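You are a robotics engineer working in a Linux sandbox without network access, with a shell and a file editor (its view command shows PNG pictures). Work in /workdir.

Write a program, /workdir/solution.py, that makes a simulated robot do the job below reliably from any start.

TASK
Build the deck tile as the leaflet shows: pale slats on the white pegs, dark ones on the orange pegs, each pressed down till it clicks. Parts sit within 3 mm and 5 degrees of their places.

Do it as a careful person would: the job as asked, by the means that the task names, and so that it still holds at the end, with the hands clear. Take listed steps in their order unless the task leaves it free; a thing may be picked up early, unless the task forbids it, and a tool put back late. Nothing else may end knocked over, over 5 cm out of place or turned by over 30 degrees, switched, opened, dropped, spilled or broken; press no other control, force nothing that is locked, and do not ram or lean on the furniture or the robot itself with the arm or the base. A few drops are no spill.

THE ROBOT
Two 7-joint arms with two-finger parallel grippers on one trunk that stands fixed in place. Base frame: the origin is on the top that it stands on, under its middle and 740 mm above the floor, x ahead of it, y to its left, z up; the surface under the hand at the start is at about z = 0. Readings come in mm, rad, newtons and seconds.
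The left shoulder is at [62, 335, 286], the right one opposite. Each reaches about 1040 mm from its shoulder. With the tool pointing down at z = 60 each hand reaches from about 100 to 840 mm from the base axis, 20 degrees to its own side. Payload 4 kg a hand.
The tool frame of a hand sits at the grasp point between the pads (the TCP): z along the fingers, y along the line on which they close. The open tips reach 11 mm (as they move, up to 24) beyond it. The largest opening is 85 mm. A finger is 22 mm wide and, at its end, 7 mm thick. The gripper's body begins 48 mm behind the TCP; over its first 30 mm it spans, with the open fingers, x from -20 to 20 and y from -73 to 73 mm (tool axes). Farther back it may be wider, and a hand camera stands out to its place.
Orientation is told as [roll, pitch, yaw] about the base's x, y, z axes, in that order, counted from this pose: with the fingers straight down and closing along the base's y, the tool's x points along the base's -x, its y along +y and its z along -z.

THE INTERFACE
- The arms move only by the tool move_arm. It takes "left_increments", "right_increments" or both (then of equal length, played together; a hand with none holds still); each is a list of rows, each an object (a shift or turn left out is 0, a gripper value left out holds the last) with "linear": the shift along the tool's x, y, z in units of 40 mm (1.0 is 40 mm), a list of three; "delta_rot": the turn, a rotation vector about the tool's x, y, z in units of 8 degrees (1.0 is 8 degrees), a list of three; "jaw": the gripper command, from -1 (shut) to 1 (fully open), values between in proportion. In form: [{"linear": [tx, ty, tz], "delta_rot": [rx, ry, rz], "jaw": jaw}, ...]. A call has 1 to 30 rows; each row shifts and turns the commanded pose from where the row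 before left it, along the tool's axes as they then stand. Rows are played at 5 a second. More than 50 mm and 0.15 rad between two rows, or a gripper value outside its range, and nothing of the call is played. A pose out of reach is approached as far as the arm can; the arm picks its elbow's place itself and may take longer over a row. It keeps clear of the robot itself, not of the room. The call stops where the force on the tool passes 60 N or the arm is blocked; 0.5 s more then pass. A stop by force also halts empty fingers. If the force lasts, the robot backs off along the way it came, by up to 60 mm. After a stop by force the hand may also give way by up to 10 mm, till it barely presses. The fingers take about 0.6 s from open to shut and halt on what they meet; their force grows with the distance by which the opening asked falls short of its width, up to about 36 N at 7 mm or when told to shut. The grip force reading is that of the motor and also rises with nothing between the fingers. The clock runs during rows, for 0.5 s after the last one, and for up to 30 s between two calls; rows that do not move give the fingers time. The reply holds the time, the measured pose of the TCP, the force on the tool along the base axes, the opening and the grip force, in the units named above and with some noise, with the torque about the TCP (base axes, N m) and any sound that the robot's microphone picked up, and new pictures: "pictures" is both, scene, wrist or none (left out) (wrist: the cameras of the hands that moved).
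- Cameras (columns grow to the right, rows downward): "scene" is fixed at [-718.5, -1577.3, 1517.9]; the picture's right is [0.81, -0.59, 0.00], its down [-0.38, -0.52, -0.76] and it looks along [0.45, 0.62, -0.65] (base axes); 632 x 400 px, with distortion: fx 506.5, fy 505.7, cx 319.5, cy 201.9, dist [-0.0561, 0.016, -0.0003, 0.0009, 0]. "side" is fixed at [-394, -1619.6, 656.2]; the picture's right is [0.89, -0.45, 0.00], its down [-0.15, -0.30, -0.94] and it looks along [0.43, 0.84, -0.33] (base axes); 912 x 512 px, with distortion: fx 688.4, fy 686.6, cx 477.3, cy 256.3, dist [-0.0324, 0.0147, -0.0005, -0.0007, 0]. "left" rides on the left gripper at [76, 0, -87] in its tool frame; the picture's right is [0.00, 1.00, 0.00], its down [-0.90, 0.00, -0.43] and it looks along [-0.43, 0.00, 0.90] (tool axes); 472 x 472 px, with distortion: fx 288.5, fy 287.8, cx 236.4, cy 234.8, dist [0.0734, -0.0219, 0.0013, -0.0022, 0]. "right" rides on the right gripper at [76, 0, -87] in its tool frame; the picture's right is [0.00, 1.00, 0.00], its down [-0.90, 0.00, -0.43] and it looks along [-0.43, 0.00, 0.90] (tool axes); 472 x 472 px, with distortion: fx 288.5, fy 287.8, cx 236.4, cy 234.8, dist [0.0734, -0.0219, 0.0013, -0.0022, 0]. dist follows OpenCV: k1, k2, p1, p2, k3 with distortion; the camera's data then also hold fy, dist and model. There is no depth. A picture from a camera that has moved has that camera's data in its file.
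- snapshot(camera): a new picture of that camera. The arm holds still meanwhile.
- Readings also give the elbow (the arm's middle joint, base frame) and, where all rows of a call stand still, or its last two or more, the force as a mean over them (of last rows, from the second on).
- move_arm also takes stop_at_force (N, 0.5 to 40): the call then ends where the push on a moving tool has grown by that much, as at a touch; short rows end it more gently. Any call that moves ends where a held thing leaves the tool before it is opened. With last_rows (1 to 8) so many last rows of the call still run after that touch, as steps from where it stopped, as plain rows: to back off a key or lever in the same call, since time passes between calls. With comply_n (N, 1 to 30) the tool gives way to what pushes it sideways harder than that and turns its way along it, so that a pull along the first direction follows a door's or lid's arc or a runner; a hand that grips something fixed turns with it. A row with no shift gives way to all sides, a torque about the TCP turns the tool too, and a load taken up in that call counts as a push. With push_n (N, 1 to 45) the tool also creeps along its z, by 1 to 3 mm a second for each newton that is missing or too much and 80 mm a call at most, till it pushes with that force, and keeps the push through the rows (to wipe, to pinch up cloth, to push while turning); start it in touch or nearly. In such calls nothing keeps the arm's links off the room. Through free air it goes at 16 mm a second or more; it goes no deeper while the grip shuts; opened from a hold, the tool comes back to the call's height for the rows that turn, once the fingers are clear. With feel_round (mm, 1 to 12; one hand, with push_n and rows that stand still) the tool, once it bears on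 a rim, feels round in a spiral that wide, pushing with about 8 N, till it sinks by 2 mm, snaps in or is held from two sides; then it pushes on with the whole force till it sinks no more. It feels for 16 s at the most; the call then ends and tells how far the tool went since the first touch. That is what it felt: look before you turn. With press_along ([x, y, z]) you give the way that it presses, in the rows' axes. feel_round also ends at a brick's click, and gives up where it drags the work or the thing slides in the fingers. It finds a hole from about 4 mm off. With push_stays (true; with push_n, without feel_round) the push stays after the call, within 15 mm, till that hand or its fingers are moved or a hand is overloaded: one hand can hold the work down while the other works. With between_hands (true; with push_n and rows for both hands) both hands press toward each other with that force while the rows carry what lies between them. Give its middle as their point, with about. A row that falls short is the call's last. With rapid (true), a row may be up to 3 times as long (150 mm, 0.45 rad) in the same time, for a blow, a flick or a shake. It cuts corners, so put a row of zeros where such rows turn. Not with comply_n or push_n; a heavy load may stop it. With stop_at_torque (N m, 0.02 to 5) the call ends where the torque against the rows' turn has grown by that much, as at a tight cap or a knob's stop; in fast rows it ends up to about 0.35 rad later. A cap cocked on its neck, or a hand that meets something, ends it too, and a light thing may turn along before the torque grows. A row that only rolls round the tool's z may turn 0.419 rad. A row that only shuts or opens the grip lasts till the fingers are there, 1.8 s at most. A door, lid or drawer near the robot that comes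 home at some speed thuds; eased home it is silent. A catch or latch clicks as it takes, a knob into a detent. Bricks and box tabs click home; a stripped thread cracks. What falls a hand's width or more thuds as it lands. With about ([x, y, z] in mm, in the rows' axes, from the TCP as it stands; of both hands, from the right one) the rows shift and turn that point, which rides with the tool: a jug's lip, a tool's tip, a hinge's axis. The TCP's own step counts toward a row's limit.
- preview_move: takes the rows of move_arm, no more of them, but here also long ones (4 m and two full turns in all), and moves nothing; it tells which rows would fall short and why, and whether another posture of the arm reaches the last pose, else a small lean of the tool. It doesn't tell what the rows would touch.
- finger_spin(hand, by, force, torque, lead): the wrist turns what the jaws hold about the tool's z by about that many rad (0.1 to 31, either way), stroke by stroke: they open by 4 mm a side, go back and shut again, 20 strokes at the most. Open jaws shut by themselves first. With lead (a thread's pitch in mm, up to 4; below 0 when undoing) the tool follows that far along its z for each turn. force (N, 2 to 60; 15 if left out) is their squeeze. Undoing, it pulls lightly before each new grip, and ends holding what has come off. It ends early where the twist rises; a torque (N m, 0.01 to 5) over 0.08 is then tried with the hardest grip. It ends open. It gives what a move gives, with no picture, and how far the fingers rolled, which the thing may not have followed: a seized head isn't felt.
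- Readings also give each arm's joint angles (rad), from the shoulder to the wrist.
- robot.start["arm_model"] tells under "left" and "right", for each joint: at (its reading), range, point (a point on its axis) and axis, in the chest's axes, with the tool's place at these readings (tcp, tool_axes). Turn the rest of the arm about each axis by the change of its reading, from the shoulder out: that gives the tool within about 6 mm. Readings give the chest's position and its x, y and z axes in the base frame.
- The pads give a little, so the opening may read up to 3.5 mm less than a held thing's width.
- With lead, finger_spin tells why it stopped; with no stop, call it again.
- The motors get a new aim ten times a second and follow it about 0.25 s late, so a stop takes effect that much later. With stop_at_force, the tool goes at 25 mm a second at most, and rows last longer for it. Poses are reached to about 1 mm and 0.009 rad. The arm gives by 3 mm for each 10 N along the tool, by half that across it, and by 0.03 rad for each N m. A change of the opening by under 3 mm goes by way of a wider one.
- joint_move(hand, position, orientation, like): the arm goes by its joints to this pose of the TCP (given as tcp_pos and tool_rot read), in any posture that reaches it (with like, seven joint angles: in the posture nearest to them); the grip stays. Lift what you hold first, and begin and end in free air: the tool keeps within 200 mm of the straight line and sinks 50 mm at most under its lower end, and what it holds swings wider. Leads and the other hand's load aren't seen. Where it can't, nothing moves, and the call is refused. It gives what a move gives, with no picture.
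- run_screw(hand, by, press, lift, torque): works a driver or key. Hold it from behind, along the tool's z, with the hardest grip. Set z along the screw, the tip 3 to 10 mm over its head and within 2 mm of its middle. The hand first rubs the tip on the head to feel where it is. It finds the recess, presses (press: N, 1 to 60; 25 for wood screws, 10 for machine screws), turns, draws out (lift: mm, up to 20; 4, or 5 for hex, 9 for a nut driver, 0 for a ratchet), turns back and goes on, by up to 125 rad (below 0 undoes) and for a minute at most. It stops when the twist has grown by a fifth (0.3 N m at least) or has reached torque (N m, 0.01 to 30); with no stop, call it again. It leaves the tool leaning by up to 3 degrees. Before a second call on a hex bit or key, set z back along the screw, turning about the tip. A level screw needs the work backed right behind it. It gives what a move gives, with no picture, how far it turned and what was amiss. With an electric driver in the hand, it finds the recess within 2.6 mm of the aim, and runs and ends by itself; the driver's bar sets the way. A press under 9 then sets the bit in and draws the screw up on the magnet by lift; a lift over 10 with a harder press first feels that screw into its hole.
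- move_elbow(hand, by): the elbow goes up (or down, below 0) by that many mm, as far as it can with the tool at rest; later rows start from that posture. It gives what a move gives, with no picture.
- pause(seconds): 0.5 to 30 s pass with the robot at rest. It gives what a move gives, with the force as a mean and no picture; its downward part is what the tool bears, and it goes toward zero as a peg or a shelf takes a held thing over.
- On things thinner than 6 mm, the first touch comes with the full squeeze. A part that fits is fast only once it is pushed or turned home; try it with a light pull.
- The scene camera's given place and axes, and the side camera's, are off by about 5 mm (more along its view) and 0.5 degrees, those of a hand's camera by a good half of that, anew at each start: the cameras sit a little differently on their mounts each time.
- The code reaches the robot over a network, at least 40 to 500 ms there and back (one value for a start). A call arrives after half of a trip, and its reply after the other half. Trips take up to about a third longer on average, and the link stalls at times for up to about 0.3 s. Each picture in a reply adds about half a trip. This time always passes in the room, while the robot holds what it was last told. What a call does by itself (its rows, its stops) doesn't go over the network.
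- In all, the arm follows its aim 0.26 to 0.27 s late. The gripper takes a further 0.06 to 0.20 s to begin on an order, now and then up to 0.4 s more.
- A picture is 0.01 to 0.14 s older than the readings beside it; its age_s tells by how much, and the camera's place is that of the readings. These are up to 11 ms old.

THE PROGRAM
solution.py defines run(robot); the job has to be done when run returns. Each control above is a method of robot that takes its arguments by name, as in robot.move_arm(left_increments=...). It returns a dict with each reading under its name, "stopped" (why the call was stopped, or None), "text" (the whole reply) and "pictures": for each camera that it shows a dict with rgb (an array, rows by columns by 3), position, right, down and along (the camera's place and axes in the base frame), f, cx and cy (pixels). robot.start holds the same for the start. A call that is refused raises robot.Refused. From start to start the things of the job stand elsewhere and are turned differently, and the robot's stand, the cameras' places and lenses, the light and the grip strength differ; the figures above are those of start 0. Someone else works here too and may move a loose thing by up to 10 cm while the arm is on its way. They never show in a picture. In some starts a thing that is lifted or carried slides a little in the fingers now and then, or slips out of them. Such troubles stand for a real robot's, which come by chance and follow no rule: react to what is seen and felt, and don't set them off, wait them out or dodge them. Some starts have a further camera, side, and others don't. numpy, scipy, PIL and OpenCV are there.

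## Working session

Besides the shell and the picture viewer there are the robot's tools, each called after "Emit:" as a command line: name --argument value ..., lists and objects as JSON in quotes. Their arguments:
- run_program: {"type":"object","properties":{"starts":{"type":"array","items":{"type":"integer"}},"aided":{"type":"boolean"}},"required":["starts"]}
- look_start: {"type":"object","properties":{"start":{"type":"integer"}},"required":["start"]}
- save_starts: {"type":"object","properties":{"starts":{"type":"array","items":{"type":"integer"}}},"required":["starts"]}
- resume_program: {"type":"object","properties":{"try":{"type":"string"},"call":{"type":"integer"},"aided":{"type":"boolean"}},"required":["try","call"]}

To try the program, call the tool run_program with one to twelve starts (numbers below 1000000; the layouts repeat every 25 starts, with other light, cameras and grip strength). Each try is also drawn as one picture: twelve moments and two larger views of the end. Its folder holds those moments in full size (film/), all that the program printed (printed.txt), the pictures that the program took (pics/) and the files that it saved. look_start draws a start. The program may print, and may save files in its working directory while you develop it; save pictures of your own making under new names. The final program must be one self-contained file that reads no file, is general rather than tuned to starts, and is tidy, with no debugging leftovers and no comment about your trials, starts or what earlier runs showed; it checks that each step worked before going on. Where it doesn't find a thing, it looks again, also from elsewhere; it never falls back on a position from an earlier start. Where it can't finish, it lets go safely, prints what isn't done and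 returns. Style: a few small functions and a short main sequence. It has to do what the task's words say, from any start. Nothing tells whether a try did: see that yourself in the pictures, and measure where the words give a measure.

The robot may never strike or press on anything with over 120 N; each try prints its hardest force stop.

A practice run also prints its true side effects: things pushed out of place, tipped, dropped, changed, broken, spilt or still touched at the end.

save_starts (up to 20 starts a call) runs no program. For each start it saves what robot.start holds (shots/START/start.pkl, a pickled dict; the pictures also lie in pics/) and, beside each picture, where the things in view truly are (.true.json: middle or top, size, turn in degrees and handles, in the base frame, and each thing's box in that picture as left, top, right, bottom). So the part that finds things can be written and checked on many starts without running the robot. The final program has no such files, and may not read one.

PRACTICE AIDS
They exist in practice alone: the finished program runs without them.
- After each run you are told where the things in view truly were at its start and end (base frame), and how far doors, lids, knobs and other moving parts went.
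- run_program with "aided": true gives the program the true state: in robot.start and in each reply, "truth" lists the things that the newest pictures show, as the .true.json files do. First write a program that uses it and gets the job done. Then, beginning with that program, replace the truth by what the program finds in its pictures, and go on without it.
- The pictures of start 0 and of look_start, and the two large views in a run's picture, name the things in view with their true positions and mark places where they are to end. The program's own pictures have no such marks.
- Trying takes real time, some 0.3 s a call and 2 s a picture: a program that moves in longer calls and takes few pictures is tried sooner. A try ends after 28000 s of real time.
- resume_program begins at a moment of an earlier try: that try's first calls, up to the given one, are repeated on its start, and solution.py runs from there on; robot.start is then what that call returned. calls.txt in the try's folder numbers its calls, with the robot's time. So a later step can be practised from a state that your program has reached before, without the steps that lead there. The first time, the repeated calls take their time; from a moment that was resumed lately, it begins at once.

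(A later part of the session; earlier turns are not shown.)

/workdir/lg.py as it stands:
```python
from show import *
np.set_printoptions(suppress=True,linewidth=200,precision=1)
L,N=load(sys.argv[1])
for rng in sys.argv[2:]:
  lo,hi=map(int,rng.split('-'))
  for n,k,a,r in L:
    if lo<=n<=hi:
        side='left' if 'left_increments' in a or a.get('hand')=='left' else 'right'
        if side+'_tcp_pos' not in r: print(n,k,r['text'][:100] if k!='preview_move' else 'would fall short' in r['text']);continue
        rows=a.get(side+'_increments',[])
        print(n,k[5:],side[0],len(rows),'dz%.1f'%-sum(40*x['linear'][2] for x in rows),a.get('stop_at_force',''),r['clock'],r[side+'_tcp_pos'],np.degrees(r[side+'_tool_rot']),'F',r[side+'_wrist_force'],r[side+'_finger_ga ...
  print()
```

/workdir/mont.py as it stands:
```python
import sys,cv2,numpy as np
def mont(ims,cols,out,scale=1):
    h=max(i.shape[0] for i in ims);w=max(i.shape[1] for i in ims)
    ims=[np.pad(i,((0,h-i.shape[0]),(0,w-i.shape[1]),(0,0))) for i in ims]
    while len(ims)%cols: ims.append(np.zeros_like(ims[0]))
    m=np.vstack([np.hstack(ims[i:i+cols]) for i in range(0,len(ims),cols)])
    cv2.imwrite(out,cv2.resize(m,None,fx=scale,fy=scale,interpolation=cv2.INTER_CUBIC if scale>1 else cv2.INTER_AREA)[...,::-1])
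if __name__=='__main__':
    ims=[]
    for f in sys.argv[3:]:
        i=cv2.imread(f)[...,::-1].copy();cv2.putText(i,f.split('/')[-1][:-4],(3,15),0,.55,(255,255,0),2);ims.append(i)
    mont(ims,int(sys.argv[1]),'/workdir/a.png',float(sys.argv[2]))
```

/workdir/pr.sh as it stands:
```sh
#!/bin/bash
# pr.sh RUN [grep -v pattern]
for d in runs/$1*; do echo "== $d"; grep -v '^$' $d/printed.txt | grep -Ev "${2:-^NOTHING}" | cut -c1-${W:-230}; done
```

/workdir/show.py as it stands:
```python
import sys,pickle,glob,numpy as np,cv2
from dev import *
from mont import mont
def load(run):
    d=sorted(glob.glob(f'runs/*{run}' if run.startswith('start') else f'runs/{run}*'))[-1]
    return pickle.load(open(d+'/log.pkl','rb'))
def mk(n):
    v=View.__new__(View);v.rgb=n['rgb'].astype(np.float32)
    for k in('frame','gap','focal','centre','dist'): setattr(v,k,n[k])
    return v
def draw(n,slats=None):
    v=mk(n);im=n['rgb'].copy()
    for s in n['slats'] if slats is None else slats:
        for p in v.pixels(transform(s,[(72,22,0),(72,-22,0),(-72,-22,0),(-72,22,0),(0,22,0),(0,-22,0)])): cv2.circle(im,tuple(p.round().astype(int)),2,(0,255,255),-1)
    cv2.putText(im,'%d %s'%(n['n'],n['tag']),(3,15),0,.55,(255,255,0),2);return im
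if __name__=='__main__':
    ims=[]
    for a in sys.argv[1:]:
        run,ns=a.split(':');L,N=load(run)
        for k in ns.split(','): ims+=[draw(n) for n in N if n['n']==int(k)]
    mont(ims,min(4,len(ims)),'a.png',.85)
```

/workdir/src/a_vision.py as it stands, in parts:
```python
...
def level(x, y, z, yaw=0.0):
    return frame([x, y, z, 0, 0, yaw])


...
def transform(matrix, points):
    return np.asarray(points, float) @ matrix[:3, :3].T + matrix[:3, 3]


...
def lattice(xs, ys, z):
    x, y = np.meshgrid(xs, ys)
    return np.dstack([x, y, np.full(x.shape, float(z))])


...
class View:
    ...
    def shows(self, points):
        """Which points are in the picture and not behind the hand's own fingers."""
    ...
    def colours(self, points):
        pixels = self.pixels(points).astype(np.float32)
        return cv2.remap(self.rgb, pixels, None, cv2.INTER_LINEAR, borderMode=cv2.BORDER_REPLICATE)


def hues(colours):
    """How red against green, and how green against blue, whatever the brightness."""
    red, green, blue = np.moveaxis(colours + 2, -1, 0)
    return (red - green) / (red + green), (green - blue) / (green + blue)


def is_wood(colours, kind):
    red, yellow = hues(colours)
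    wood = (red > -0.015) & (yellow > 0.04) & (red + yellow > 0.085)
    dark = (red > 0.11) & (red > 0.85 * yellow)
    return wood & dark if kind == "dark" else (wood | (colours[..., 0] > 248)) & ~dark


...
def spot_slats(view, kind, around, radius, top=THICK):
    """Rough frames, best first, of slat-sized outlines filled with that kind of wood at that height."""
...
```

```bash
cd /workdir && python3 lg.py 010_start9 119-124 183-187 257-261; python3 lg.py 010_start2 54-58 74-78 145-150;  python3 lg.py 010_start1 56-78; python3 lg.py 010_start7 118-126 139-152; python3 - <<'EOF'
from show import *
L,N=load('010_start9');print(L[120][3]['text'][-500:])
L,N=load('010_start2');print(L[147][3]['text'][-900:])
L,N=load('010_start6');print(L[131][3]['text'][-900:])
EOF
```

```text
119 arm r 7 dz-24.9 5 242.2 [225.0, -59.4, 51.9] [ -0.1   0.8 -90.1] F [0.0, 0.0, -0.7] 44.1 43.3  
120 arm r 13 dz-18.6 5 245.1 [224.9, -58.4, 41.5] [  0.2   0.4 -90.1] F [-1.2, 0.3, 0.7] 44.1 43.4  stopped in row 10 (right hand): the force on the tool change
121 arm r 3 dz0.0  246.9 [225.6, -57.7, 41.8] [ -0.1   0.3 -90. ] F [-2.7, -0.3, 0.0] 53.3 0.0 pop 
122 arm r 2 dz34.3  248.1 [225.6, -58.3, 75.9] [  0.    0.3 -90. ] F [0.3, -0.3, 0.1] 53.3 0.0  
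123 arm r 3 dz-5.0  250.0 [225.7, -58.5, 70.0] [  0.1   0.  -90. ] F [0.2, -0.1, -0.9] 0.0 35.3  
124 arm r 3 dz-11.3 4 251.4 [224.3, -59.4, 58.2] [  0.1   0.  -90. ] F [0.3, 0.4, 0.3] 0.0 35.3  

183 arm l 7 dz-23.6 5 356.0 [425.1, -109.3, 51.0] [   0.1    0.1 -179.7] F [0.3, 0.2, -1.0] 44.0 43.4  
184 arm l 13 dz-17.7 5 359.4 [425.7, -109.4, 41.2] [  -0.3   -0.2 -179.7] F [0.9, -1.4, 0.7] 44.0 43.0  stopped in row 12 (left hand): the force on the tool changed
185 arm l 3 dz0.0  361.0 [426.2, -109.3, 41.2] [  -0.3   -0.3 -179.7] F [-1.5, -2.2, 1.2] 53.0 0.0 pop 
186 arm l 2 dz34.8  362.2 [426.8, -108.1, 76.9] [  -0.3   -0.2 -179.7] F [0.5, -1.2, 0.7] 53.0 0.0  
187 arm l 3 dz-5.0  364.1 [425.5, -108.9, 72.0] [   0.     0.  -179.7] F [0.5, -0.1, 0.8] 0.0 33.6  

257 arm r 7 dz-23.0 5 491.7 [274.0, 141.8, 52.2] [   0.2    0.1 -179.8] F [0.0, -0.2, -0.5] 43.9 43.8  
258 arm r 13 dz-18.1 5 494.9 [274.9, 141.6, 41.3] [   0.2    0.1 -179.9] F [0.2, 0.8, 0.5] 43.9 44.2  stopped in row 11 (right hand): the force on the tool change
259 arm r 3 dz0.0  496.4 [274.5, 142.0, 41.4] [   0.1    0.1 -179.9] F [-1.4, 1.3, 0.1] 53.2 0.1 pop 
260 arm r 2 dz34.6  497.6 [275.3, 141.1, 76.2] [   0.2    0.1 -179.9] F [-0.5, 0.0, 0.8] 53.2 0.0  
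261 arm r 3 dz-5.0  499.0 [275.0, 141.2, 71.0] [   0.2    0.1 -179.9] F [-0.1, -0.1, 0.2] 0.1 35.3  

54 arm l 7 dz-19.3 5 110.2 [395.7, 148.9, 25.4] [-0.1  0.  14.4] F [0.0, -0.4, -0.4] 60.6 0.1  
55 arm l 3 dz0.0  112.0 [395.8, 148.7, 25.3] [-0.1  0.  14.4] F [-0.6, 0.0, 0.1] 43.7 21.4  
56 arm l 3 dz50.7  113.3 [395.4, 149.0, 75.6] [-0.1  0.  14.4] F [1.0, 0.6, 0.1] 43.7 22.0  
57 preview_move False
58 arm l 12 dz-0.0  115.7 [450.1, -34.6, 75.6] [ 0.   0.3 67.3] F [-1.0, -1.6, 0.0] 0.0 17.6  stopped in row 9 (left hand): the held thing left the tool; 

74 arm l 4 dz-12.6 4 141.4 [474.7, -111.4, 58.1] [ 0.2 -0.2 89.9] F [-0.3, -0.5, -0.4] 0.0 17.8  
75 arm l 11 dz-21.2 12 144.3 [475.1, -111.9, 49.0] [ 0.1  0.  89.9] F [-0.2, -0.3, 1.0] 0.0 18.0 snap stopped in row 11 (left hand): the force on the tool changed
76 arm l 2 dz22.0  145.3 [475.4, -110.5, 71.0] [ 0.   0.1 89.9] F [0.2, 0.1, 0.2] 0.0 17.8  
77 arm l 1 dz5.0  146.3 [475.6, -110.8, 75.4] [ 0.   0.  89.9] F [-0.3, 0.4, 0.1] 0.0 18.0  
78 preview_move False

145 arm l 2 dz28.8  272.9 [227.3, -261.6, 75.5] [ 0.6  0.2 89.9] F [-0.2, 0.7, 0.4] 53.6 0.1  
146 arm l 3 dz-5.0  274.7 [225.7, -261.1, 70.8] [ 0.   0.  89.9] F [-0.4, -0.4, -0.6] 0.0 17.6  
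147 arm l 3 dz-11.9 4 276.0 [226.5, -261.0, 58.5] [ 0.  -0.1 89.9] F [0.0, 0.2, -0.6] 0.0 18.0  
148 arm l 11 dz-21.2 12 278.8 [225.9, -261.1, 48.8] [ 0.   0.  89.9] F [0.2, 0.7, 1.0] 0.0 17.9 snap stopped in row 10 (left hand): the force on the tool changed
149 arm l 2 dz22.2  279.8 [225.5, -260.6, 71.3] [ 0.   0.  89.9] F [0.5, -0.3, 0.0] 0.0 18.1  
150 arm l 1 dz5.0  280.8 [226.1, -260.7, 76.4] [ 0.   0.  89.9] F [0.7, 0.1, -0.8] 0.0 17.5  

56 arm l 13 dz-18.1 5 121.0 [424.3, -59.6, 46.8] [ -0.3   0.  -90.3] F [-0.3, -0.3, 1.0] 44.2 23.4  stopped in row 8 (left hand): the force on the tool changed 
57 arm l 3 dz0.0  122.6 [424.3, -59.6, 46.7] [ -0.3   0.  -90.3] F [0.1, -0.6, -0.6] 53.1 0.1  
58 arm l 2 dz29.3  123.7 [424.7, -60.1, 76.1] [ -0.2   0.  -90.3] F [-0.8, 0.2, 0.4] 53.1 0.1  
59 arm l 3 dz-5.0  125.1 [424.7, -59.6, 70.8] [  0.    0.2 -90.3] F [-0.4, 0.3, 0.5] 0.3 19.5  
60 arm l 3 dz-11.9 4 126.4 [425.0, -59.7, 59.1] [  0.    0.2 -90.3] F [-0.1, 0.3, -1.2] 0.3 19.1  
61 arm l 11 dz-21.2 12 129.2 [424.6, -60.2, 49.1] [  0.    0.  -90.3] F [0.6, 1.6, 0.6] 0.3 16.3 snap stopped in row 10 (left hand): the force on the tool changed
62 arm l 2 dz21.9  130.3 [424.9, -59.4, 71.5] [  0.1   0.  -90.3] F [0.5, -0.7, -0.4] 0.3 19.1  
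63 arm l 1 dz5.0  131.3 [424.8, -59.8, 76.0] [  0.1  -0.1 -90.3] F [0.4, -0.8, -1.2] 0.3 19.5  
64 elbow l 0 dz0.0  133.7 [425.2, -59.5, 75.9] [  0.1  -0.1 -90.3] F [-0.1, -0.5, -0.2] 0.3 19.3  
65 preview_move False
66 arm l 5 dz69.9  135.7 [425.0, -106.1, 145.6] [  0.   -0.2 -90.2] F [-0.7, 0.3, -0.1] 85.0 0.0  
67 preview_move False
68 arm l 13 dz-49.7  139.5 [427.4, 244.8, 97.6] [  -0.2    0.5 -174.9] F [1.1, 0.2, -0.2] 60.5 0.1  
69 arm l 6 dz-52.9  141.7 [429.4, 247.7, 43.7] [   0.     0.  -174.9] F [0.1, -0.5, 1.3] 60.5 0.0  
70 arm l 7 dz-18.4 5 143.8 [429.4, 247.5, 25.3] [   0.    0. -175.] F [-0.8, 0.6, 0.2] 60.5 0.0  
71 arm l 3 dz0.0  145.7 [429.6, 247.5, 25.3] [   0.    0. -175.] F [0.2, -0.3, -0.2] 44.2 23.1  
72 arm l 3 dz50.7  147.1 [429.6, 248.0, 77.3] [   0.1    0.1 -175. ] F [0.3, 0.1, -1.1] 44.2 24.1  
73 preview_move False
74 arm l 14 dz-0.0  150.8 [324.4, -59.7, 74.5] [-0.3 -0.1 90. ] F [0.4, -1.1, -1.1] 44.2 23.5  
75 arm l 7 dz-20.4 5 153.2 [325.2, -60.5, 54.8] [ 0.1  0.2 90.1] F [0.8, -0.2, -0.1] 44.2 23.7  
76 arm l 13 dz-18.1 5 156.1 [325.4, -60.5, 46.6] [-0.3 -0.1 90.1] F [-1.0, 0.0, 1.0] 44.2 23.4  stopped in row 10 (left hand): the force on the tool changed
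77 arm l 3 dz0.0  157.8 [325.4, -60.6, 46.5] [-0.3 -0.1 90.1] F [0.3, 0.2, -0.5] 53.5 0.1  
78 arm l 2 dz29.5  159.0 [326.0, -59.7, 76.5] [-0.4 -0.1 90.1] F [-0.4, 0.8, -0.2] 53.5 0.1  

118 preview_move False
119 arm l 15 dz-0.1  224.8 [224.4, 63.8, 77.6] [ -0.2   0.1 -89.9] F [0.3, -1.4, -1.0] 43.9 23.9  
120 arm l 7 dz-20.6 5 227.0 [226.7, 63.0, 55.1] [ -0.1   0.3 -90. ] F [0.7, 0.0, 0.3] 43.9 23.5  
121 arm l 13 dz-17.7 5 230.3 [224.9, 63.6, 42.0] [ -0.1   0.1 -90. ] F [-0.9, 1.4, -2.0] 43.9 23.2  stopped in row 13 (left hand): the force on the tool changed
122 arm l 3 dz0.0  232.0 [222.9, 63.5, 40.3] [ -0.5   0.2 -90.1] F [-3.2, -0.7, -2.9] 52.3 0.1  
123 arm l 2 dz35.2  233.1 [224.8, 64.6, 77.5] [ -0.2   0.  -90. ] F [0.2, -0.1, -0.1] 53.1 0.1  
124 arm l 3 dz-5.0  234.3 [224.5, 40.2, 72.7] [  0.    0.1 -90.2] F [0.3, 0.0, 0.6] 0.0 17.3  
125 arm l 4 dz-13.2 4 235.8 [225.3, 39.2, 61.2] [  0.    0.1 -90.2] F [0.0, 0.0, 0.6] 0.0 17.1  
126 arm l 11 dz-21.2 12 237.7 [225.6, 38.9, 54.9] [ -0.1   0.  -90.2] F [-0.5, 1.3, 0.4] 0.0 14.0  stopped in row 6 (left hand): the force on the tool changed 

139 arm l 1 dz16.3  255.9 [223.8, 41.0, 71.1] [  0.1   0.1 -90.1] F [0.0, -0.8, 1.0] 0.0 17.3  
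140 arm l 1 dz5.0  256.8 [224.7, 38.9, 75.4] [  0.2   0.1 -90.1] F [0.2, 0.3, 0.8] 0.0 17.2  
141 elbow l 0 dz0.0  258.8 [224.5, 39.1, 75.9] [  0.2   0.1 -90.2] F [-0.1, -1.0, -0.3] 0.0 17.5  
142 preview_move False
143 arm l 6 dz150.0  260.8 [207.4, 10.0, 226.2] [   0.2   -0.2 -120.1] F [-0.2, 0.3, -0.3] 84.8 0.1  
144 preview_move False
145 arm l 22 dz-110.9  267.9 [222.2, 42.3, 115.2] [-2.   1.2 87.8] F [-0.8, -0.5, 0.4] 59.8 0.1  
146 arm l 6 dz-51.0  270.7 [222.3, 41.0, 62.9] [-0.4  3.7 87.9] F [-0.9, 0.5, -0.9] 59.8 0.1  
147 arm l 7 dz-18.0 5 272.8 [222.9, 42.9, 44.6] [-0.4  3.7 87.9] F [-0.2, -0.2, -0.5] 59.8 0.0  
148 arm l 3 dz0.0  274.4 [217.7, 42.2, 50.7] [-0.7  3.7 87.9] F [-12.6, 1.0, 17.9] 23.7 23.1  
149 arm l 3 dz0.0  276.7 [217.5, 41.9, 50.6] [-0.7  3.6 88. ] F [-0.7, 0.4, 0.8] 53.2 0.1  
150 arm l 2 dz25.3  277.8 [223.2, 42.6, 72.0] [-0.3  3.9 88. ] F [0.1, -0.2, 0.2] 53.2 0.1  
151 preview_move False
152 arm l 6 dz151.3  279.9 [227.1, 74.8, 219.5] [-0.1  0.  88. ] F [0.4, 0.2, -0.2] 85.0 0.1  

os: [225.6, -57.7, 41.8]
right_tool_rot: [-0.002, 0.005, -1.571]
right_wrist_force: [-2.7, -0.3, 0.0]
right_mean force: [-2.42, -0.1, -0.02]
right_ft_torque: [0.0, 0.04, 0.01]
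right_finger_gap: 53.3
right_grasp_force: 0.0
right_joint angles: [0.937, 0.539, -0.106, 2.269, 0.154, 0.337, 0.4]
right_elbow: [192.3, -159.9, 645.7]
right joints allow a turn about the tool's z of: [4.712, -3.84]
chest position: [0.1, -0.1, 285.7]
chest axes: [[1.0, 0.0, 0.0], [0.0, 1.0, 0.0], [0.0, 0.0, 1.0]]
heard: pop
1.1, 48.8]
left_tool_rot: [0.0, 0.0, 1.569]
left_wrist_force: [0.2, 0.7, 1.0]
left_ft_torque: [-0.01, -0.02, -0.05]
left_finger_gap: 0.0
left_grasp_force: 17.9
left_joint angles: [1.161, 0.995, -0.293, 1.147, 0.286, 1.038, 0.099]
left_elbow: [203.8, 9.8, 515.5]
right_tcp_pos: [227.6, -600.3, 448.3]
right_tool_rot: [-0.007, -0.002, 2.14]
right_wrist_force: [-0.3, 0.6, 0.5]
right_ft_torque: [-0.03, 0.02, -0.01]
right_finger_gap: 85.2
right_grasp_force: 0.0
right_joint angles: [-0.082, -0.005, 0.953, 1.41, -0.002, 1.737, 0.031]
right_elbow: [61.5, -335.6, 707.9]
left joints allow a turn about the tool's z of: [3.316, -3.84]
chest position: [0.1, 0.1, 285.8]
chest axes: [[1.0, 0.0, 0.0], [0.0, 1.0, 0.0], [0.0, 0.0, 1.0]]
heard: snap
stopped in row 10 (left hand): the force on the tool changed by as much as was asked; the commanded pose now lies on the row's line, as far along as the tool got
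eft_tcp_pos: [216.9, 516.5, 97.2]
left_tool_rot: [-0.003, 0.0, -2.911]
left_wrist_force: [-0.8, 0.4, 0.2]
left_ft_torque: [-0.01, 0.0, 0.01]
left_finger_gap: 60.3
left_grasp_force: 0.2
left_joint angles: [-3.06, -0.904, -1.473, 2.414, -1.033, 1.145, 2.019]
left_elbow: [393.2, 292.4, 539.5]
left hand out of reach, approached as far as the arm can: row 1 (row 1: joint 1 at its end (1 is at the shoulder); short by 9.0 mm and 0.0 rad)
right_tcp_pos: [230.5, -599.6, 448.2]
right_tool_rot: [-0.002, 0.002, 2.14]
right_wrist_force: [0.6, -0.3, 0.2]
right_ft_torque: [0.03, -0.02, 0.01]
right_finger_gap: 85.2
right_grasp_force: 0.1
right_joint angles: [-2.189, 0.183, -1.419, 1.361, 0.183, 1.747, -0.199]
right_elbow: [11.0, -379.7, 700.3]
left joints allow a turn about the tool's z of: [1.047, -5.061]
chest position: [-0.0, 0.0, 285.8]
chest axes: [[1.0, 0.0, 0.0], [0.0, 1.0, 0.0], [0.0, 0.0, 1.0]]
```

```bash
cd /workdir && sed -i "s|d=sorted(glob.glob(.*|d=f'runs/{run}' if '_' in run else sorted(glob.glob(f'runs/{run}*'))[-1]|" show.py && sed -i 's|for d in runs/\$1\*;|for d in $(case $1 in *_*) echo runs/$1;; *) ls -d runs/$1*;; esac);|' pr.sh && python3 lg.py 010_start1 58-80; python3 - <<'EOF'
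from show import *
L,N=load('010_start2');print([l for l in L[147][3]['text'].split('\n') if 'reach' in l or 'left_joint' in l])
EOF
./pr.sh 010_start5 | sed -n '/#12[0-9] /,/#215/p' | cut -c1-250;  ./pr.sh 010 | grep -E 'laid|pressed 0' | awk '/laid/{split($6,a,"|");z=a[1];next} z{printf "%s:%s ",z,$5;z=""}'; echo; ./pr.sh 010 | grep -E 'in hand|==' | awk '/==/{print;next}{split($7,a,"|"); if (a[1]<-12.5) print}' | cut -c1-100;  python3 show.py 010_start5:166,183,210,293,208,213,216
```

```text
58 arm l 10 dz-0.0  120.7 [473.0, 88.9, 77.8] [  0.    0.1 -90.3] F [-0.9, -0.2, -0.2] 43.9 26.3  
59 arm l 8 dz-26.1 5 123.1 [473.9, 89.4, 49.7] [  0.    0.1 -89.8] F [-0.3, 0.3, -1.0] 43.9 26.3  
60 arm l 13 dz-17.0 5 126.1 [474.7, 89.8, 41.2] [ -0.1   0.1 -89.8] F [0.5, -1.2, 0.1] 43.9 26.1  stopped in row 11 (left hand): the force on the tool changed
61 arm l 3 dz0.0  127.6 [474.7, 89.8, 40.6] [  0.2   0.  -89.7] F [3.1, -2.2, -2.8] 53.0 0.0  
62 arm l 2 dz35.2  128.7 [474.2, 90.0, 75.9] [  0.2   0.1 -89.8] F [1.0, -0.8, -2.6] 53.0 0.0  
63 arm l 3 dz-5.0  130.5 [473.9, 91.1, 70.9] [  0.1  -0.1 -89.9] F [-0.4, -0.3, -0.5] 44.0 25.8  
64 arm l 3 dz-11.9 4 131.9 [474.0, 92.0, 59.3] [  0.1  -0.1 -89.9] F [0.0, -0.2, 0.2] 44.0 26.0  
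65 arm l 11 dz-21.2 12 134.5 [474.5, 91.1, 51.2] [  0.    0.  -89.9] F [-1.4, -0.5, 1.3] 44.0 26.1  stopped in row 9 (left hand): the force on the tool changed 
66 arm l 1 dz19.8  135.4 [474.1, 91.9, 70.2] [  0.1  -0.1 -90. ] F [0.4, 0.5, -0.3] 44.0 25.5  
67 arm l 3 dz-0.0  136.7 [475.9, 51.2, 70.9] [  0.1  -0.1 -89.9] F [-0.1, 0.4, 0.1] 44.0 25.2  
68 arm l 3 dz-11.9 4 137.9 [474.3, 52.1, 57.9] [  0.1   0.  -89.9] F [-0.8, 0.9, 0.0] 44.0 25.7  
69 arm l 13 dz-24.8 18 140.8 [474.5, 52.3, 49.4] [  0.1  -0.1 -89.9] F [-0.1, 1.3, 0.6] 44.0 25.4  stopped in row 11 (left hand): the force on the tool changed
70 arm l 2 dz21.6  141.9 [474.5, 52.5, 71.8] [  0.1  -0.1 -89.9] F [0.4, -0.5, 0.6] 44.0 25.4  
71 arm l 4 dz-0.0  143.4 [475.0, 131.9, 73.7] [  0.1  -0.1 -89.9] F [0.2, -1.2, 0.6] 44.0 25.5  
72 arm l 4 dz-13.9 4 144.9 [473.6, 132.1, 57.9] [  0.   -0.1 -89.9] F [0.4, -0.1, 0.3] 44.0 25.6  
73 arm l 13 dz-24.8 18 147.7 [474.0, 132.3, 48.7] [  0.1  -0.1 -89.9] F [0.2, 0.2, 0.0] 44.0 26.0  stopped in row 11 (left hand): the force on the tool changed
74 arm l 2 dz22.3  148.8 [473.6, 133.5, 70.8] [  0.1  -0.1 -89.9] F [0.6, -0.2, 0.9] 44.0 25.8  
75 arm l 3 dz-0.0  150.1 [472.7, 91.7, 68.4] [  0.1  -0.1 -89.9] F [-0.3, -0.2, -0.1] 44.0 25.4  
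76 arm l 3 dz-10.2 4 151.4 [473.9, 93.0, 60.3] [  0.1  -0.1 -89.9] F [0.4, -0.1, -0.3] 44.0 25.3  
77 arm l 16 dz-32.0 30 155.2 [475.3, 91.6, 46.8] [  0.1  -0.1 -89.9] F [-0.3, -0.3, 0.8] 44.0 26.1  stopped in row 16 (left hand): the force on the tool changed
78 arm l 2 dz24.2  156.3 [473.4, 91.4, 70.6] [  0.1  -0.1 -89.9] F [-0.2, 0.0, -0.5] 44.0 25.5  
79 arm l 1 dz5.0  157.2 [473.8, 91.2, 75.8] [  0.1  -0.1 -89.9] F [-0.4, -0.5, -1.0] 44.0 25.8  
80 preview_move False

['left_joint angles: [3.061, -0.668, 2.248, 2.25, 0.916, 0.651, -3.065]', 'left hand out of reach, approached as far as the arm can: row 4 (row 4: joint 1, 7 at its end (1 is at the shoulder); short by 6.0 mm and 0.0 rad)']
#123 241s adjust left (4) rms 0.13 grid [350.5 215.5 0.0|0.0 0.0 -0.1]  
#123 241s seat (pale -125 -75 1.57) [-0.0 -0.3 0.4|-0.0 -0.1 -0.0] 0.38  TRUE [226.0, 141.0, 17.0] 90.0 0
#126 252s notice [-240.  185.] () 
#126 252s elbow strays left [ 197. -158.  106.] 
#129 259s notice [-240.  185.] ((d [307.1 -15.3 15.5|0.1 -0.2 10.9])) 
#129 259s elbow strays left [-48. 333. 182.] 
#132 267s notice [-240.  185.] ((d [135.4 33.4 15.7|0.0 -1.1 87.8])) 
#134 273s notice [-240.  190.] () 
#136 277s notice [-240.  190.] () 
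#136 277s elbow strays left [ 254. -180.   77.] 
#139 285s notice [-240.  195.] () 
#141 289s notice [-240.  195.] () 
#143 292s notice [-240.  195.] () 
#145 296s notice [-240.  195.] () 
#149 304s notice [-240.  195.] ((d [307.3 -14.0 16.1|-0.0 0.2 11.0]) (d [504.6 -104.6 15.4|0.1 0.9 24.5]) (d [133.9 35.3 15.2|-0.1 0.6 88.4])) 
#151 308s notice [-240.  195.] ((d [308.0 -13.1 16.0|-0.0 0.1 11.0]) (d [117.4 -171.4 16.5|0.0 0.1 36.0]) (d [136.0 36.1 15.5|-0.0 1.0 88.3])) 
#153 313s notice [-245.  195.] ((d [503.3 -105.6 15.5|0.0 -0.4 24.5]) (d [490.5 -248.9 15.9|0.0 0.1 54.6])) 
#155 317s notice [-245.  195.] ((d [244.9 -284.1 15.9|-0.0 -0.2 9.7]) (d [490.9 -246.4 15.7|0.1 0.9 54.5]) (d [132.6 36.5 15.4|-0.1 1.0 89.0]) (d [504.0 -103.4 14.7|-0.0 1.5 25.2]) (d [113.7 -172.1 15.5|-0.2 0.1 35.7])) 
#157 321s notice [-245.  195.] ((d [115.7 -170.1 15.3|-0.1 0.3 36.2])) 
#159 325s notice [-245.  195.] ((d [243.7 -285.2 15.8|-0.0 -0.9 9.8]) (d [490.5 -247.1 15.8|-0.1 0.2 54.5]) (d [503.3 -105.2 15.4|-0.2 0.1 24.4])) 
Slat 6: no loose pale slat is to be seen.
#164 337s notice [-245.  195.] ((p [413.6 357.3 40.3|-1.1 1.2 -1.2])) 
#166 342s notice [-245.  195.] () 
#166 342s SETBACK [412.2 356.7 120.1|1.2 -1.2 178.7] 60.50 None 
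Slat 6: the slat is no longer where it was.
#166 342s elbow strays left [   5. -122.   21.] 
#169 347s notice [-245.  195.] () 
#171 353s notice [-245.  180.] () 
#173 360s notice [-245.  180.] () 
#176 368s notice [-245.  180.] () 
#178 373s notice [-245.  180.] () 
#180 378s notice [-245.  180.] ((d [136.4 33.6 15.2|0.0 -1.1 88.2]) (p [215.7 142.3 40.2|-4.4 -6.2 92.8])) 
#180 378s elbow strays left [148. 141.  26.] 
#183 388s notice [-245.  180.] () 
#183 388s SETBACK [216.3 141.8 119.1|-4.6 -6.2 92.6] 60.60 None 
Slat 6: the slat is no longer where it was.
#183 388s elbow strays left [-76. -38.  10.] 
#186 393s notice [-245.  180.] () 
#188 398s notice [-245.  180.] ((d [134.8 34.6 15.1|-0.0 -0.2 88.1])) 
#190 406s notice [-245.  180.] ((d [136.0 34.6 15.5|0.0 -0.5 87.9])) 
#193 416s notice [-245.  180.] () 
#195 421s notice [-245.  175.] () 
#197 426s notice [-245.  180.] ((d [136.5 33.7 15.1|-0.0 -1.1 88.1]) (p [215.0 142.4 41.6|-4.4 -7.1 93.4])) 
#199 433s notice [-245.  180.] () 
#199 433s SETBACK [215.0 129.0 119.3|-4.6 -7.0 93.2] 60.30 None 
Slat 6: the slat is no longer where it was.
#201 436s notice [-245.  180.] () 
#203 441s notice [-245.  180.] ((d [134.9 35.2 15.3|-0.0 0.0 88.0])) 
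#205 449s notice [-245.  180.] ((d [136.3 35.0 15.8|-0.0 -0.4 88.0]) (d [308.0 -14.9 15.4|0.1 -0.1 10.6])) 
#208 459s notice [-245.  180.] ((p [143.4 677.0 16.7|0.0 -0.2 137.3])) 
#210 463s notice [-245.  180.] () 
#210 463s SETBACK [144.4 676.3 95.3|-0.1 -0.2 137.1] 60.40 None 
Slat 6: the slat is no longer where it was.
#212 465s notice [-245.  180.] () 
#214 469s notice [-245.  180.] () 
#216 475s notice [-245.  180.] () 
#217 475s elbow strays left [-236.   10.  100.] 
#220 484s notice [-245.  180.] () 
#222 489s notice [-245.  180.] ((d [307.0 -14.8 15.4|0.1 -0.2 10.8]) (d [115.0 -172.8 15.4|0.0 -1.3 36.3]) (p [280.3 145.4 45.8|0.5 -6.9 88.6])) 
#224 493s notice [-245.  180.] () 
#224 493s SETBACK [279.7 144.2 124.2|-0.2 7.0 268.5] 60.20 None 
Slat 6: the slat is no longer where it was.
#226 496s notice [-245.  180.] ((d [307.2 -15.0 15.4|0.2 -0.0 10.7])) 
#228 502s notice [-245.  180.] ((d [307.4 -15.3 15.5|0.1 0.1 10.6])) 
#230 509s notice [-245.  180.] ((d [307.5 -15.1 15.1|0.1 0.1 10.8])) 
#233 520s notice [-245.  180.] () 
#235 524s notice [-245.  175.] () 
#237 529s notice [-245.  175.] ((d [136.7 33.4 15.2|-0.0 -1.0 88.2]) (p [215.1 142.3 41.5|-4.5 -7.0 93.2])) 
#237 529s elbow strays left [148. 134.  23.] 
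#240 539s notice [-245.  175.] () 
#240 539s SETBACK [213.1 152.4 123.1|-4.4 -7.0 93.0] 60.40 None 
Slat 6: the slat is no longer where it was.
#242 542s notice [-245.  175.] () 
#244 547s notice [-245.  175.] ((d [134.9 34.3 15.0|-0.0 -0.3 87.9])) 
#246 555s notice [-245.  175.] ((d [136.3 34.4 15.6|-0.0 -0.8 87.9])) 
#249 564s notice [-245.  175.] () 
#251 570s notice [-245.  175.] () 
#253 574s notice [-245.  175.] ((d [136.5 33.5 15.1|-0.0 -1.2 88.2]) (p [215.1 142.3 41.4|-4.8 -7.0 93.4])) 
#253 574s elbow strays left [74. 50.  6.] 
#256 582s notice [-245.  175.] () 
#256 582s SETBACK [213.9 140.7 121.0|-4.9 -7.1 93.2] 60.30 None 
Slat 6: the slat is no longer where it was.
#258 585s notice [-245.  175.] () 
#260 590s notice [-245.  175.] ((d [134.9 34.7 15.1|-0.0 -0.2 88.0])) 
#262 598s notice [-245.  175.] ((d [136.1 34.4 15.5|-0.0 -0.6 87.9])) 
#265 607s notice [-245.  175.] () 
#267 612s notice [-245.  175.] ((p [422.4 286.6 38.2|-0.3 3.5 89.1])) 
#269 616s notice [-245.  175.] () 
#269 616s SETBACK [421.6 286.8 118.1|-0.3 3.6 89.2] 60.00 None 
Slat 6: the slat is no longer where it was.
#271 619s notice [-245.  175.] () 
#273 624s notice [-245.  175.] () 
#275 631s notice [-245.  175.] () 
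#278 639s notice [-245.  175.] () 
#280 644s notice [-245.  175.] ((p [422.5 287.2 37.3|-0.5 3.1 89.2])) 
#282 648s notice [-245.  175.] () 
#282 648s SETBACK [423.4 276.4 117.2|-0.4 3.2 88.9] 60.50 None 
Slat 6: the slat is no longer where it was.
#284 652s notice [-245.  175.] () 
#286 657s notice [-245.  175.] () 
#288 664s notice [-245.  175.] () 
#291 673s notice [-245.  175.] ((p [143.4 677.2 16.6|0.0 -0.1 137.4])) 
#293 680s notice [-245.  175.] () 
#293 680s SETBACK [143.1 676.5 96.9|-0.2 0.1 317.3] 60.50 None 
Slat 6: the slat is no longer where it was.
#293 680s elbow strays left [-103.   20.   18.] 
#296 684s notice [-245.  175.] () 
#298 688s notice [-245.  175.] () 
#300 694s notice [-245.  175.] () 
#301 694s elbow strays left [-84.  21.  10.] 
#304 703s notice [-245.  175.] () 
#306 707s notice [-245.  175.] ((d [306.7 -14.8 15.3|0.1 -0.3 10.9]) (d [114.1 -172.4 15.4|0.1 -1.3 36.2]) (p [280.2 145.5 46.1|0.3 -7.3 88.4])) 
#308 716s notice [-245.  175.] () 
#308 716s SETBACK [279.5 144.1 125.8|0.1 -7.2 88.3] 60.50 None 
Slat 6: the slat is no longer where it was.
Not done: slat 6 could not be fitted; 7 of the 12 slats are not fitted.
#308 716s elbow strays left [-118.  -90.   33.] 
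cpu 127
35.0:0.10 41.2:2.20 46.8:0.00 44.2:-0.10 34.6:0.10 41.3:0.10 44.1:-0.10 36.1:0.00 46.6:0.00 46.6:0.10 34.9:0.20 41.6:0.10 46.5:0.00 34.5:0.00 41.4:-0.10 41.6:0.30 34.6:-0.10 46.0:-0.10 41.6:-0.10 33.2:-0.10 44.2:0.00 47.5:0.00 34.5:0.20 45.7:-0.10 46.9:0.00 34.1:0.10 45.9:0.00 41.3:0.00 34.9:-0.00 46.1:-0.00 44.7:0.10 35.6:-0.10 45.7:-0.00 46.4:-0.00 34.7:-0.00 46.1:0.10 46.7:0.20 35.5:0.30 46.8:0.10 46.6:-0.20 40.6:0.00 45.9:0.10 45.8:0.10 39.7:0.00 45.8:0.00 46.8:0.00 34.7:0.00 45.8:0.10 47.0:0.00 34.1:0.10 41.4:0.20 41.2:0.00 34.5:0.00 46.9:0.10 45.5:0.00 34.3:0.10 46.6:0.00 46.4:0.00 35.5:0.00 45.7:-0.10 47.2:-0.10 35.2:0.00 41.3:0.00 44.4:0.00 35.4:0.00 47.3:-0.20 44.9:0.00 33.8:-0.20 45.8:-0.10 46.6:0.10 34.1:0.10 45.9:-0.10 47.0:0.00 37.5:-0.10 46.4:0.10 47.0:-0.10 35.2:-0.10 45.2:0.00 46.9:0.10 35.0:0.00 45.2:0.10 47.0:0.00 39.1:0.00 44.9:0.00 46.5:0.00 34.7:0.10 44.8:0.20 41.5:0.00 35.1:-0.10 41.6:0.00 35.0:-0.10 47.2:0.10 46.0:0.00 34.5:0.00 41.5:0.00 47.0:0.10 36.6:0.00 41.6:0.00 46.7:-0.10 39.8:-0.10 45.6:-0.10 46.5:0.10 35.3:0.00 46.2:0.00 41.5:0.10 34.7:0.10 42.0:5.90 47.2:0.20 35.0:0.10 45.9:0.00 46.5:0.10 34.5:0.10 45.9:0.10 47.0:0.00 35.2:-0.00 46.8:0.10 41.7:-0.20 35.4:0.10 47.2:0.10 46.0:-0.10 35.7:-0.20 47.0:-0.20 46.5:0.00 39.8:-0.10 46.0:-0.10 46.9:0.00 35.6:-0.10 47.1:-0.20 45.2:0.10 35.1:0.00 41.5:0.10 46.7:-0.10 34.5:0.10 41.2:0.10 46.8:0.00 41.7:0.10 41.3:0.10 47.0:0.00 
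== runs/010_start1
== runs/010_start10
#267 438s in hand [0.7 -0.0 -15.7|-0.5 -0.4 -179.9] 0.21 at [272.6 340.3 60.3|-0.5 -0.4 0.4]  TRUE [
#268 440s in hand [0.7 0.1 -15.4|-0.3 -0.7 -180.0] 0.16 at [272.8 341.5 42.3|-0.1 -0.5 0.4]  TRUE [2
== runs/010_start13
== runs/010_start16
#74 151s in hand [-0.1 0.4 -12.6|0.1 0.0 -179.9] 0.05 at [324.0 -59.8 61.9|0.4 0.1 -89.9]  TRUE [325
#75 153s in hand [-0.0 0.4 -12.6|-0.0 -0.0 -180.0] 0.06 at [324.8 -60.6 42.2|-0.1 -0.2 -89.8]  TRUE 
== runs/010_start2
== runs/010_start29
#87 163s in hand [-1.0 0.5 -13.8|0.1 0.9 -179.6] 0.09 at [375.1 -109.4 61.1|-0.1 0.9 90.3]  TRUE [37
#88 165s in hand [-0.8 0.5 -13.3|-0.1 0.4 -179.9] 0.10 at [374.2 -110.7 43.8|0.0 -0.7 89.9]  TRUE [3
#171 316s in hand [-0.5 0.8 -13.3|0.0 0.1 0.0] 0.13 at [326.9 -261.5 38.3|0.0 -0.4 90.4]  TRUE [328.
== runs/010_start37
== runs/010_start5
== runs/010_start6
== runs/010_start7
#119 225s in hand [24.2 0.4 -14.4|0.0 0.5 -179.7] 0.13 at [224.8 39.6 63.2|0.2 0.4 90.4]  TRUE [224.
#120 227s in hand [24.1 0.4 -13.8|-0.0 0.1 -179.7] 0.05 at [227.1 39.0 41.1|0.1 -0.2 90.3]  TRUE [22
#173 315s in hand [-0.4 0.3 -14.1|0.1 0.5 -179.9] 0.08 at [324.9 39.5 63.7|-0.1 0.6 90.0]  TRUE [325
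#174 317s in hand [-0.3 0.3 -14.1|0.1 0.4 -179.9] 0.07 at [325.2 40.7 41.5|0.3 0.1 90.0]  TRUE [325.
== runs/010_start8
#257 471s in hand [0.5 0.6 -13.4|0.2 -0.2 -179.8] 0.19 at [407.8 -26.2 63.1|0.4 -0.2 90.5]  TRUE [40
#258 473s in hand [0.6 0.6 -13.3|0.1 -0.3 -179.8] 0.09 at [411.1 -26.5 42.0|0.0 0.1 90.5]  TRUE [410
== runs/010_start9
```

View /workdir/a.png

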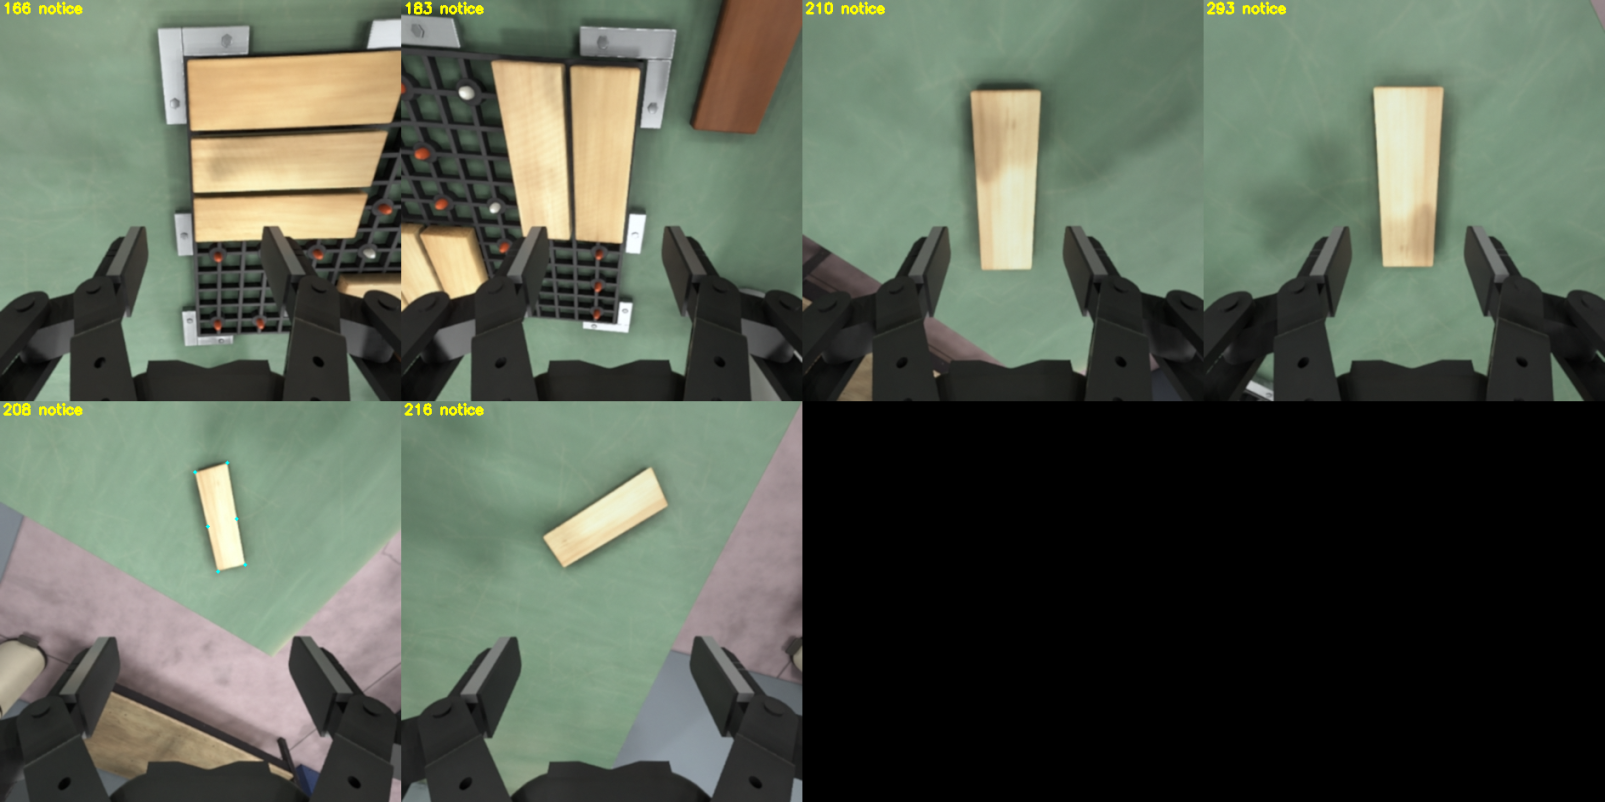

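```bash
cd /workdir && cat > t9.py <<'EOF'
from show import *
np.set_printoptions(suppress=True,linewidth=200,precision=3)
L,N=load('010_start5')
for n in N:
    if n['n'] in(210,293,216,126):
        v=mk(n);s=level(143,677,16,np.radians(137))
        pts=transform(s,lattice(np.linspace(-65,65,27),np.linspace(-17,17,9),0))
        c=v.colours(pts);r,y=hues(c)
        print(n['n'],np.percentile(c.reshape(-1,3),[10,50,90],axis=0).round().tolist(),np.percentile(r,[5,50,95]),np.percentile(y,[5,50,95]),is_wood(c,'pale').mean(),len(spot_slats(v,'pale',s[:2,3],100)))
# all runs: wood share for every true slat in view, and leaflet paper colour
import os
for d in sorted(glob.glob('runs/01*')+glob.glob('runs/009*')):
    L,N=load(os.path.basename(d));out={'pale':[],'dark':[]};tb=[]
    for n in N:
        if n['tag']!='notice' or not n['truth']: continue
        v=mk(n)
        for t in n['truth']:
            if 'slat' not in t['name'] or t['centre'][2]>8: continue
            k=t['name'][:4];s=level(*t['centre'][:2],16,np.radians(t['yaw']+90*(k=='dark')))
            pts=transform(s,lattice(np.linspace(-65,65,27),np.linspace(-15,15,9),0))
            if v.shows(pts).all():
                c=v.colours(pts);r,y=hues(c);out[k].append((is_wood(c,k).mean(),np.median(r),np.median(y),np.median(c[...,0]),n['n']))
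    for k in out:
        o=np.array(out[k]);print(d,k,len(o),'share',np.sort(o[:,0])[:4],'red',o[:,1].min().round(3),o[:,1].max().round(3),'yel',o[:,2].min().round(3),o[:,2].max().round(3),'R',o[:,3].min().round(),o[:,3].max().round(),'r/y',(o[:,1]/o[:,2]).min().round(2),(o[:,1]/o[:,2]).max().round(2),o[o[:,0].argmin(),4])
EOF
python3 t9.py
```

```text
126 [[221.0, 204.0, 163.0], [224.0, 222.0, 187.0], [225.0, 227.0, 197.0]] [-0.005  0.005  0.044] [0.065 0.084 0.118] 0.588477366255144 0
210 [[198.0, 172.0, 131.0], [226.0, 214.0, 173.0], [229.0, 230.0, 201.0]] [-0.007  0.028  0.075] [0.064 0.105 0.135] 0.6213991769547325 0
216 [[233.0, 212.0, 166.0], [238.0, 231.0, 190.0], [240.0, 242.0, 212.0]] [-0.007  0.017  0.051] [0.063 0.096 0.124] 0.6296296296296297 0
293 [[204.0, 176.0, 134.0], [229.0, 219.0, 177.0], [232.0, 233.0, 204.0]] [-0.007  0.026  0.077] [0.063 0.105 0.135] 0.6625514403292181 0
runs/009_start11 pale 12 share [0.56  0.852 0.897 0.938] red 0.002 0.08 yel 0.076 0.142 R 199.0 255.0 r/y 0.02 0.61 118.0
runs/009_start11 dark 9 share [1. 1. 1. 1.] red 0.184 0.205 yel 0.126 0.15 R 93.0 154.0 r/y 1.26 1.59 25.0
runs/009_start16 pale 9 share [1. 1. 1. 1.] red 0.032 0.086 yel 0.112 0.16 R 213.0 247.0 r/y 0.29 0.61 27.0
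runs/009_start16 dark 8 share [0.996 1.    1.    1.   ] red 0.173 0.23 yel 0.13 0.189 R 102.0 134.0 r/y 1.11 1.36 27.0
runs/009_start3 pale 15 share [1. 1. 1. 1.] red 0.035 0.079 yel 0.096 0.143 R 186.0 218.0 r/y 0.36 0.56 12.0
runs/009_start3 dark 13 share [1. 1. 1. 1.] red 0.168 0.205 yel 0.11 0.156 R 103.0 140.0 r/y 1.31 1.53 12.0
runs/009_start8 pale 9 share [1. 1. 1. 1.] red 0.055 0.104 yel 0.116 0.17 R 190.0 238.0 r/y 0.48 0.61 26.0
runs/009_start8 dark 15 share [1. 1. 1. 1.] red 0.18 0.213 yel 0.137 0.169 R 109.0 150.0 r/y 1.2 1.37 26.0
runs/010_start1 pale 15 share [0.601 0.671 0.757 0.86 ] red 0.001 0.078 yel 0.073 0.15 R 213.0 255.0 r/y 0.01 0.52 116.0
runs/010_start1 dark 16 share [1. 1. 1. 1.] red 0.174 0.195 yel 0.116 0.155 R 91.0 177.0 r/y 1.21 1.5 29.0
runs/010_start10 pale 19 share [1. 1. 1. 1.] red 0.0 0.088 yel 0.068 0.15 R 222.0 255.0 r/y 0.0 0.59 14.0
runs/010_start10 dark 15 share [1. 1. 1. 1.] red 0.183 0.203 yel 0.125 0.161 R 102.0 150.0 r/y 1.21 1.51 14.0
runs/010_start13 pale 10 share [1. 1. 1. 1.] red 0.054 0.103 yel 0.12 0.171 R 196.0 246.0 r/y 0.45 0.6 15.0
runs/010_start13 dark 11 share [1. 1. 1. 1.] red 0.193 0.213 yel 0.154 0.175 R 107.0 160.0 r/y 1.19 1.33 26.0
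runs/010_start16 pale 9 share [1. 1. 1. 1.] red 0.032 0.082 yel 0.112 0.161 R 200.0 248.0 r/y 0.28 0.6 27.0
runs/010_start16 dark 13 share [0.992 1.    1.    1.   ] red 0.172 0.229 yel 0.13 0.189 R 102.0 146.0 r/y 1.11 1.36 27.0
runs/010_start2 pale 15 share [1. 1. 1. 1.] red 0.052 0.102 yel 0.111 0.163 R 214.0 255.0 r/y 0.36 0.63 13.0
runs/010_start2 dark 17 share [0.337 0.996 1.    1.   ] red -0.0 0.213 yel 0.037 0.181 R 39.0 147.0 r/y -0.01 1.4 105.0
runs/010_start29 pale 20 share [1. 1. 1. 1.] red 0.047 0.091 yel 0.108 0.168 R 154.0 217.0 r/y 0.38 0.57 3.0
runs/010_start29 dark 18 share [0.897 0.992 0.996 1.   ] red 0.173 0.2 yel 0.116 0.178 R 84.0 140.0 r/y 1.08 1.5 3.0
runs/010_start37 pale 18 share [1. 1. 1. 1.] red 0.04 0.089 yel 0.097 0.156 R 153.0 248.0 r/y 0.36 0.62 3.0
runs/010_start37 dark 17 share [1. 1. 1. 1.] red 0.175 0.198 yel 0.105 0.152 R 86.0 150.0 r/y 1.2 1.66 3.0
runs/010_start5 pale 27 share [0.473 0.481 0.486 0.494] red 0.002 0.09 yel 0.081 0.17 R 208.0 253.0 r/y 0.03 0.53 164.0
runs/010_start5 dark 38 share [0.815 0.844 1.    1.   ] red 0.182 0.213 yel 0.15 0.2 R 100.0 159.0 r/y 1.05 1.27 226.0
runs/010_start6 pale 24 share [1. 1. 1. 1.] red 0.0 0.079 yel 0.096 0.141 R 214.0 255.0 r/y 0.0 0.56 13.0
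runs/010_start6 dark 18 share [1. 1. 1. 1.] red 0.172 0.19 yel 0.122 0.153 R 111.0 183.0 r/y 1.23 1.41 25.0
runs/010_start7 pale 11 share [1. 1. 1. 1.] red 0.0 0.062 yel 0.018 0.134 R 167.0 255.0 r/y 0.0 0.47 14.0
runs/010_start7 dark 13 share [1. 1. 1. 1.] red 0.171 0.182 yel 0.105 0.141 R 106.0 152.0 r/y 1.25 1.69 27.0
runs/010_start8 pale 14 share [1. 1. 1. 1.] red 0.055 0.104 yel 0.116 0.172 R 188.0 240.0 r/y 0.47 0.61 25.0
runs/010_start8 dark 18 share [1. 1. 1. 1.] red 0.19 0.214 yel 0.148 0.176 R 106.0 157.0 r/y 1.18 1.38 25.0
runs/010_start9 pale 10 share [0.996 1.    1.    1.   ] red 0.024 0.081 yel 0.092 0.153 R 175.0 242.0 r/y 0.26 0.54 134.0
runs/010_start9 dark 10 share [1. 1. 1. 1.] red 0.181 0.2 yel 0.141 0.157 R 94.0 147.0 r/y 1.21 1.4 15.0
```

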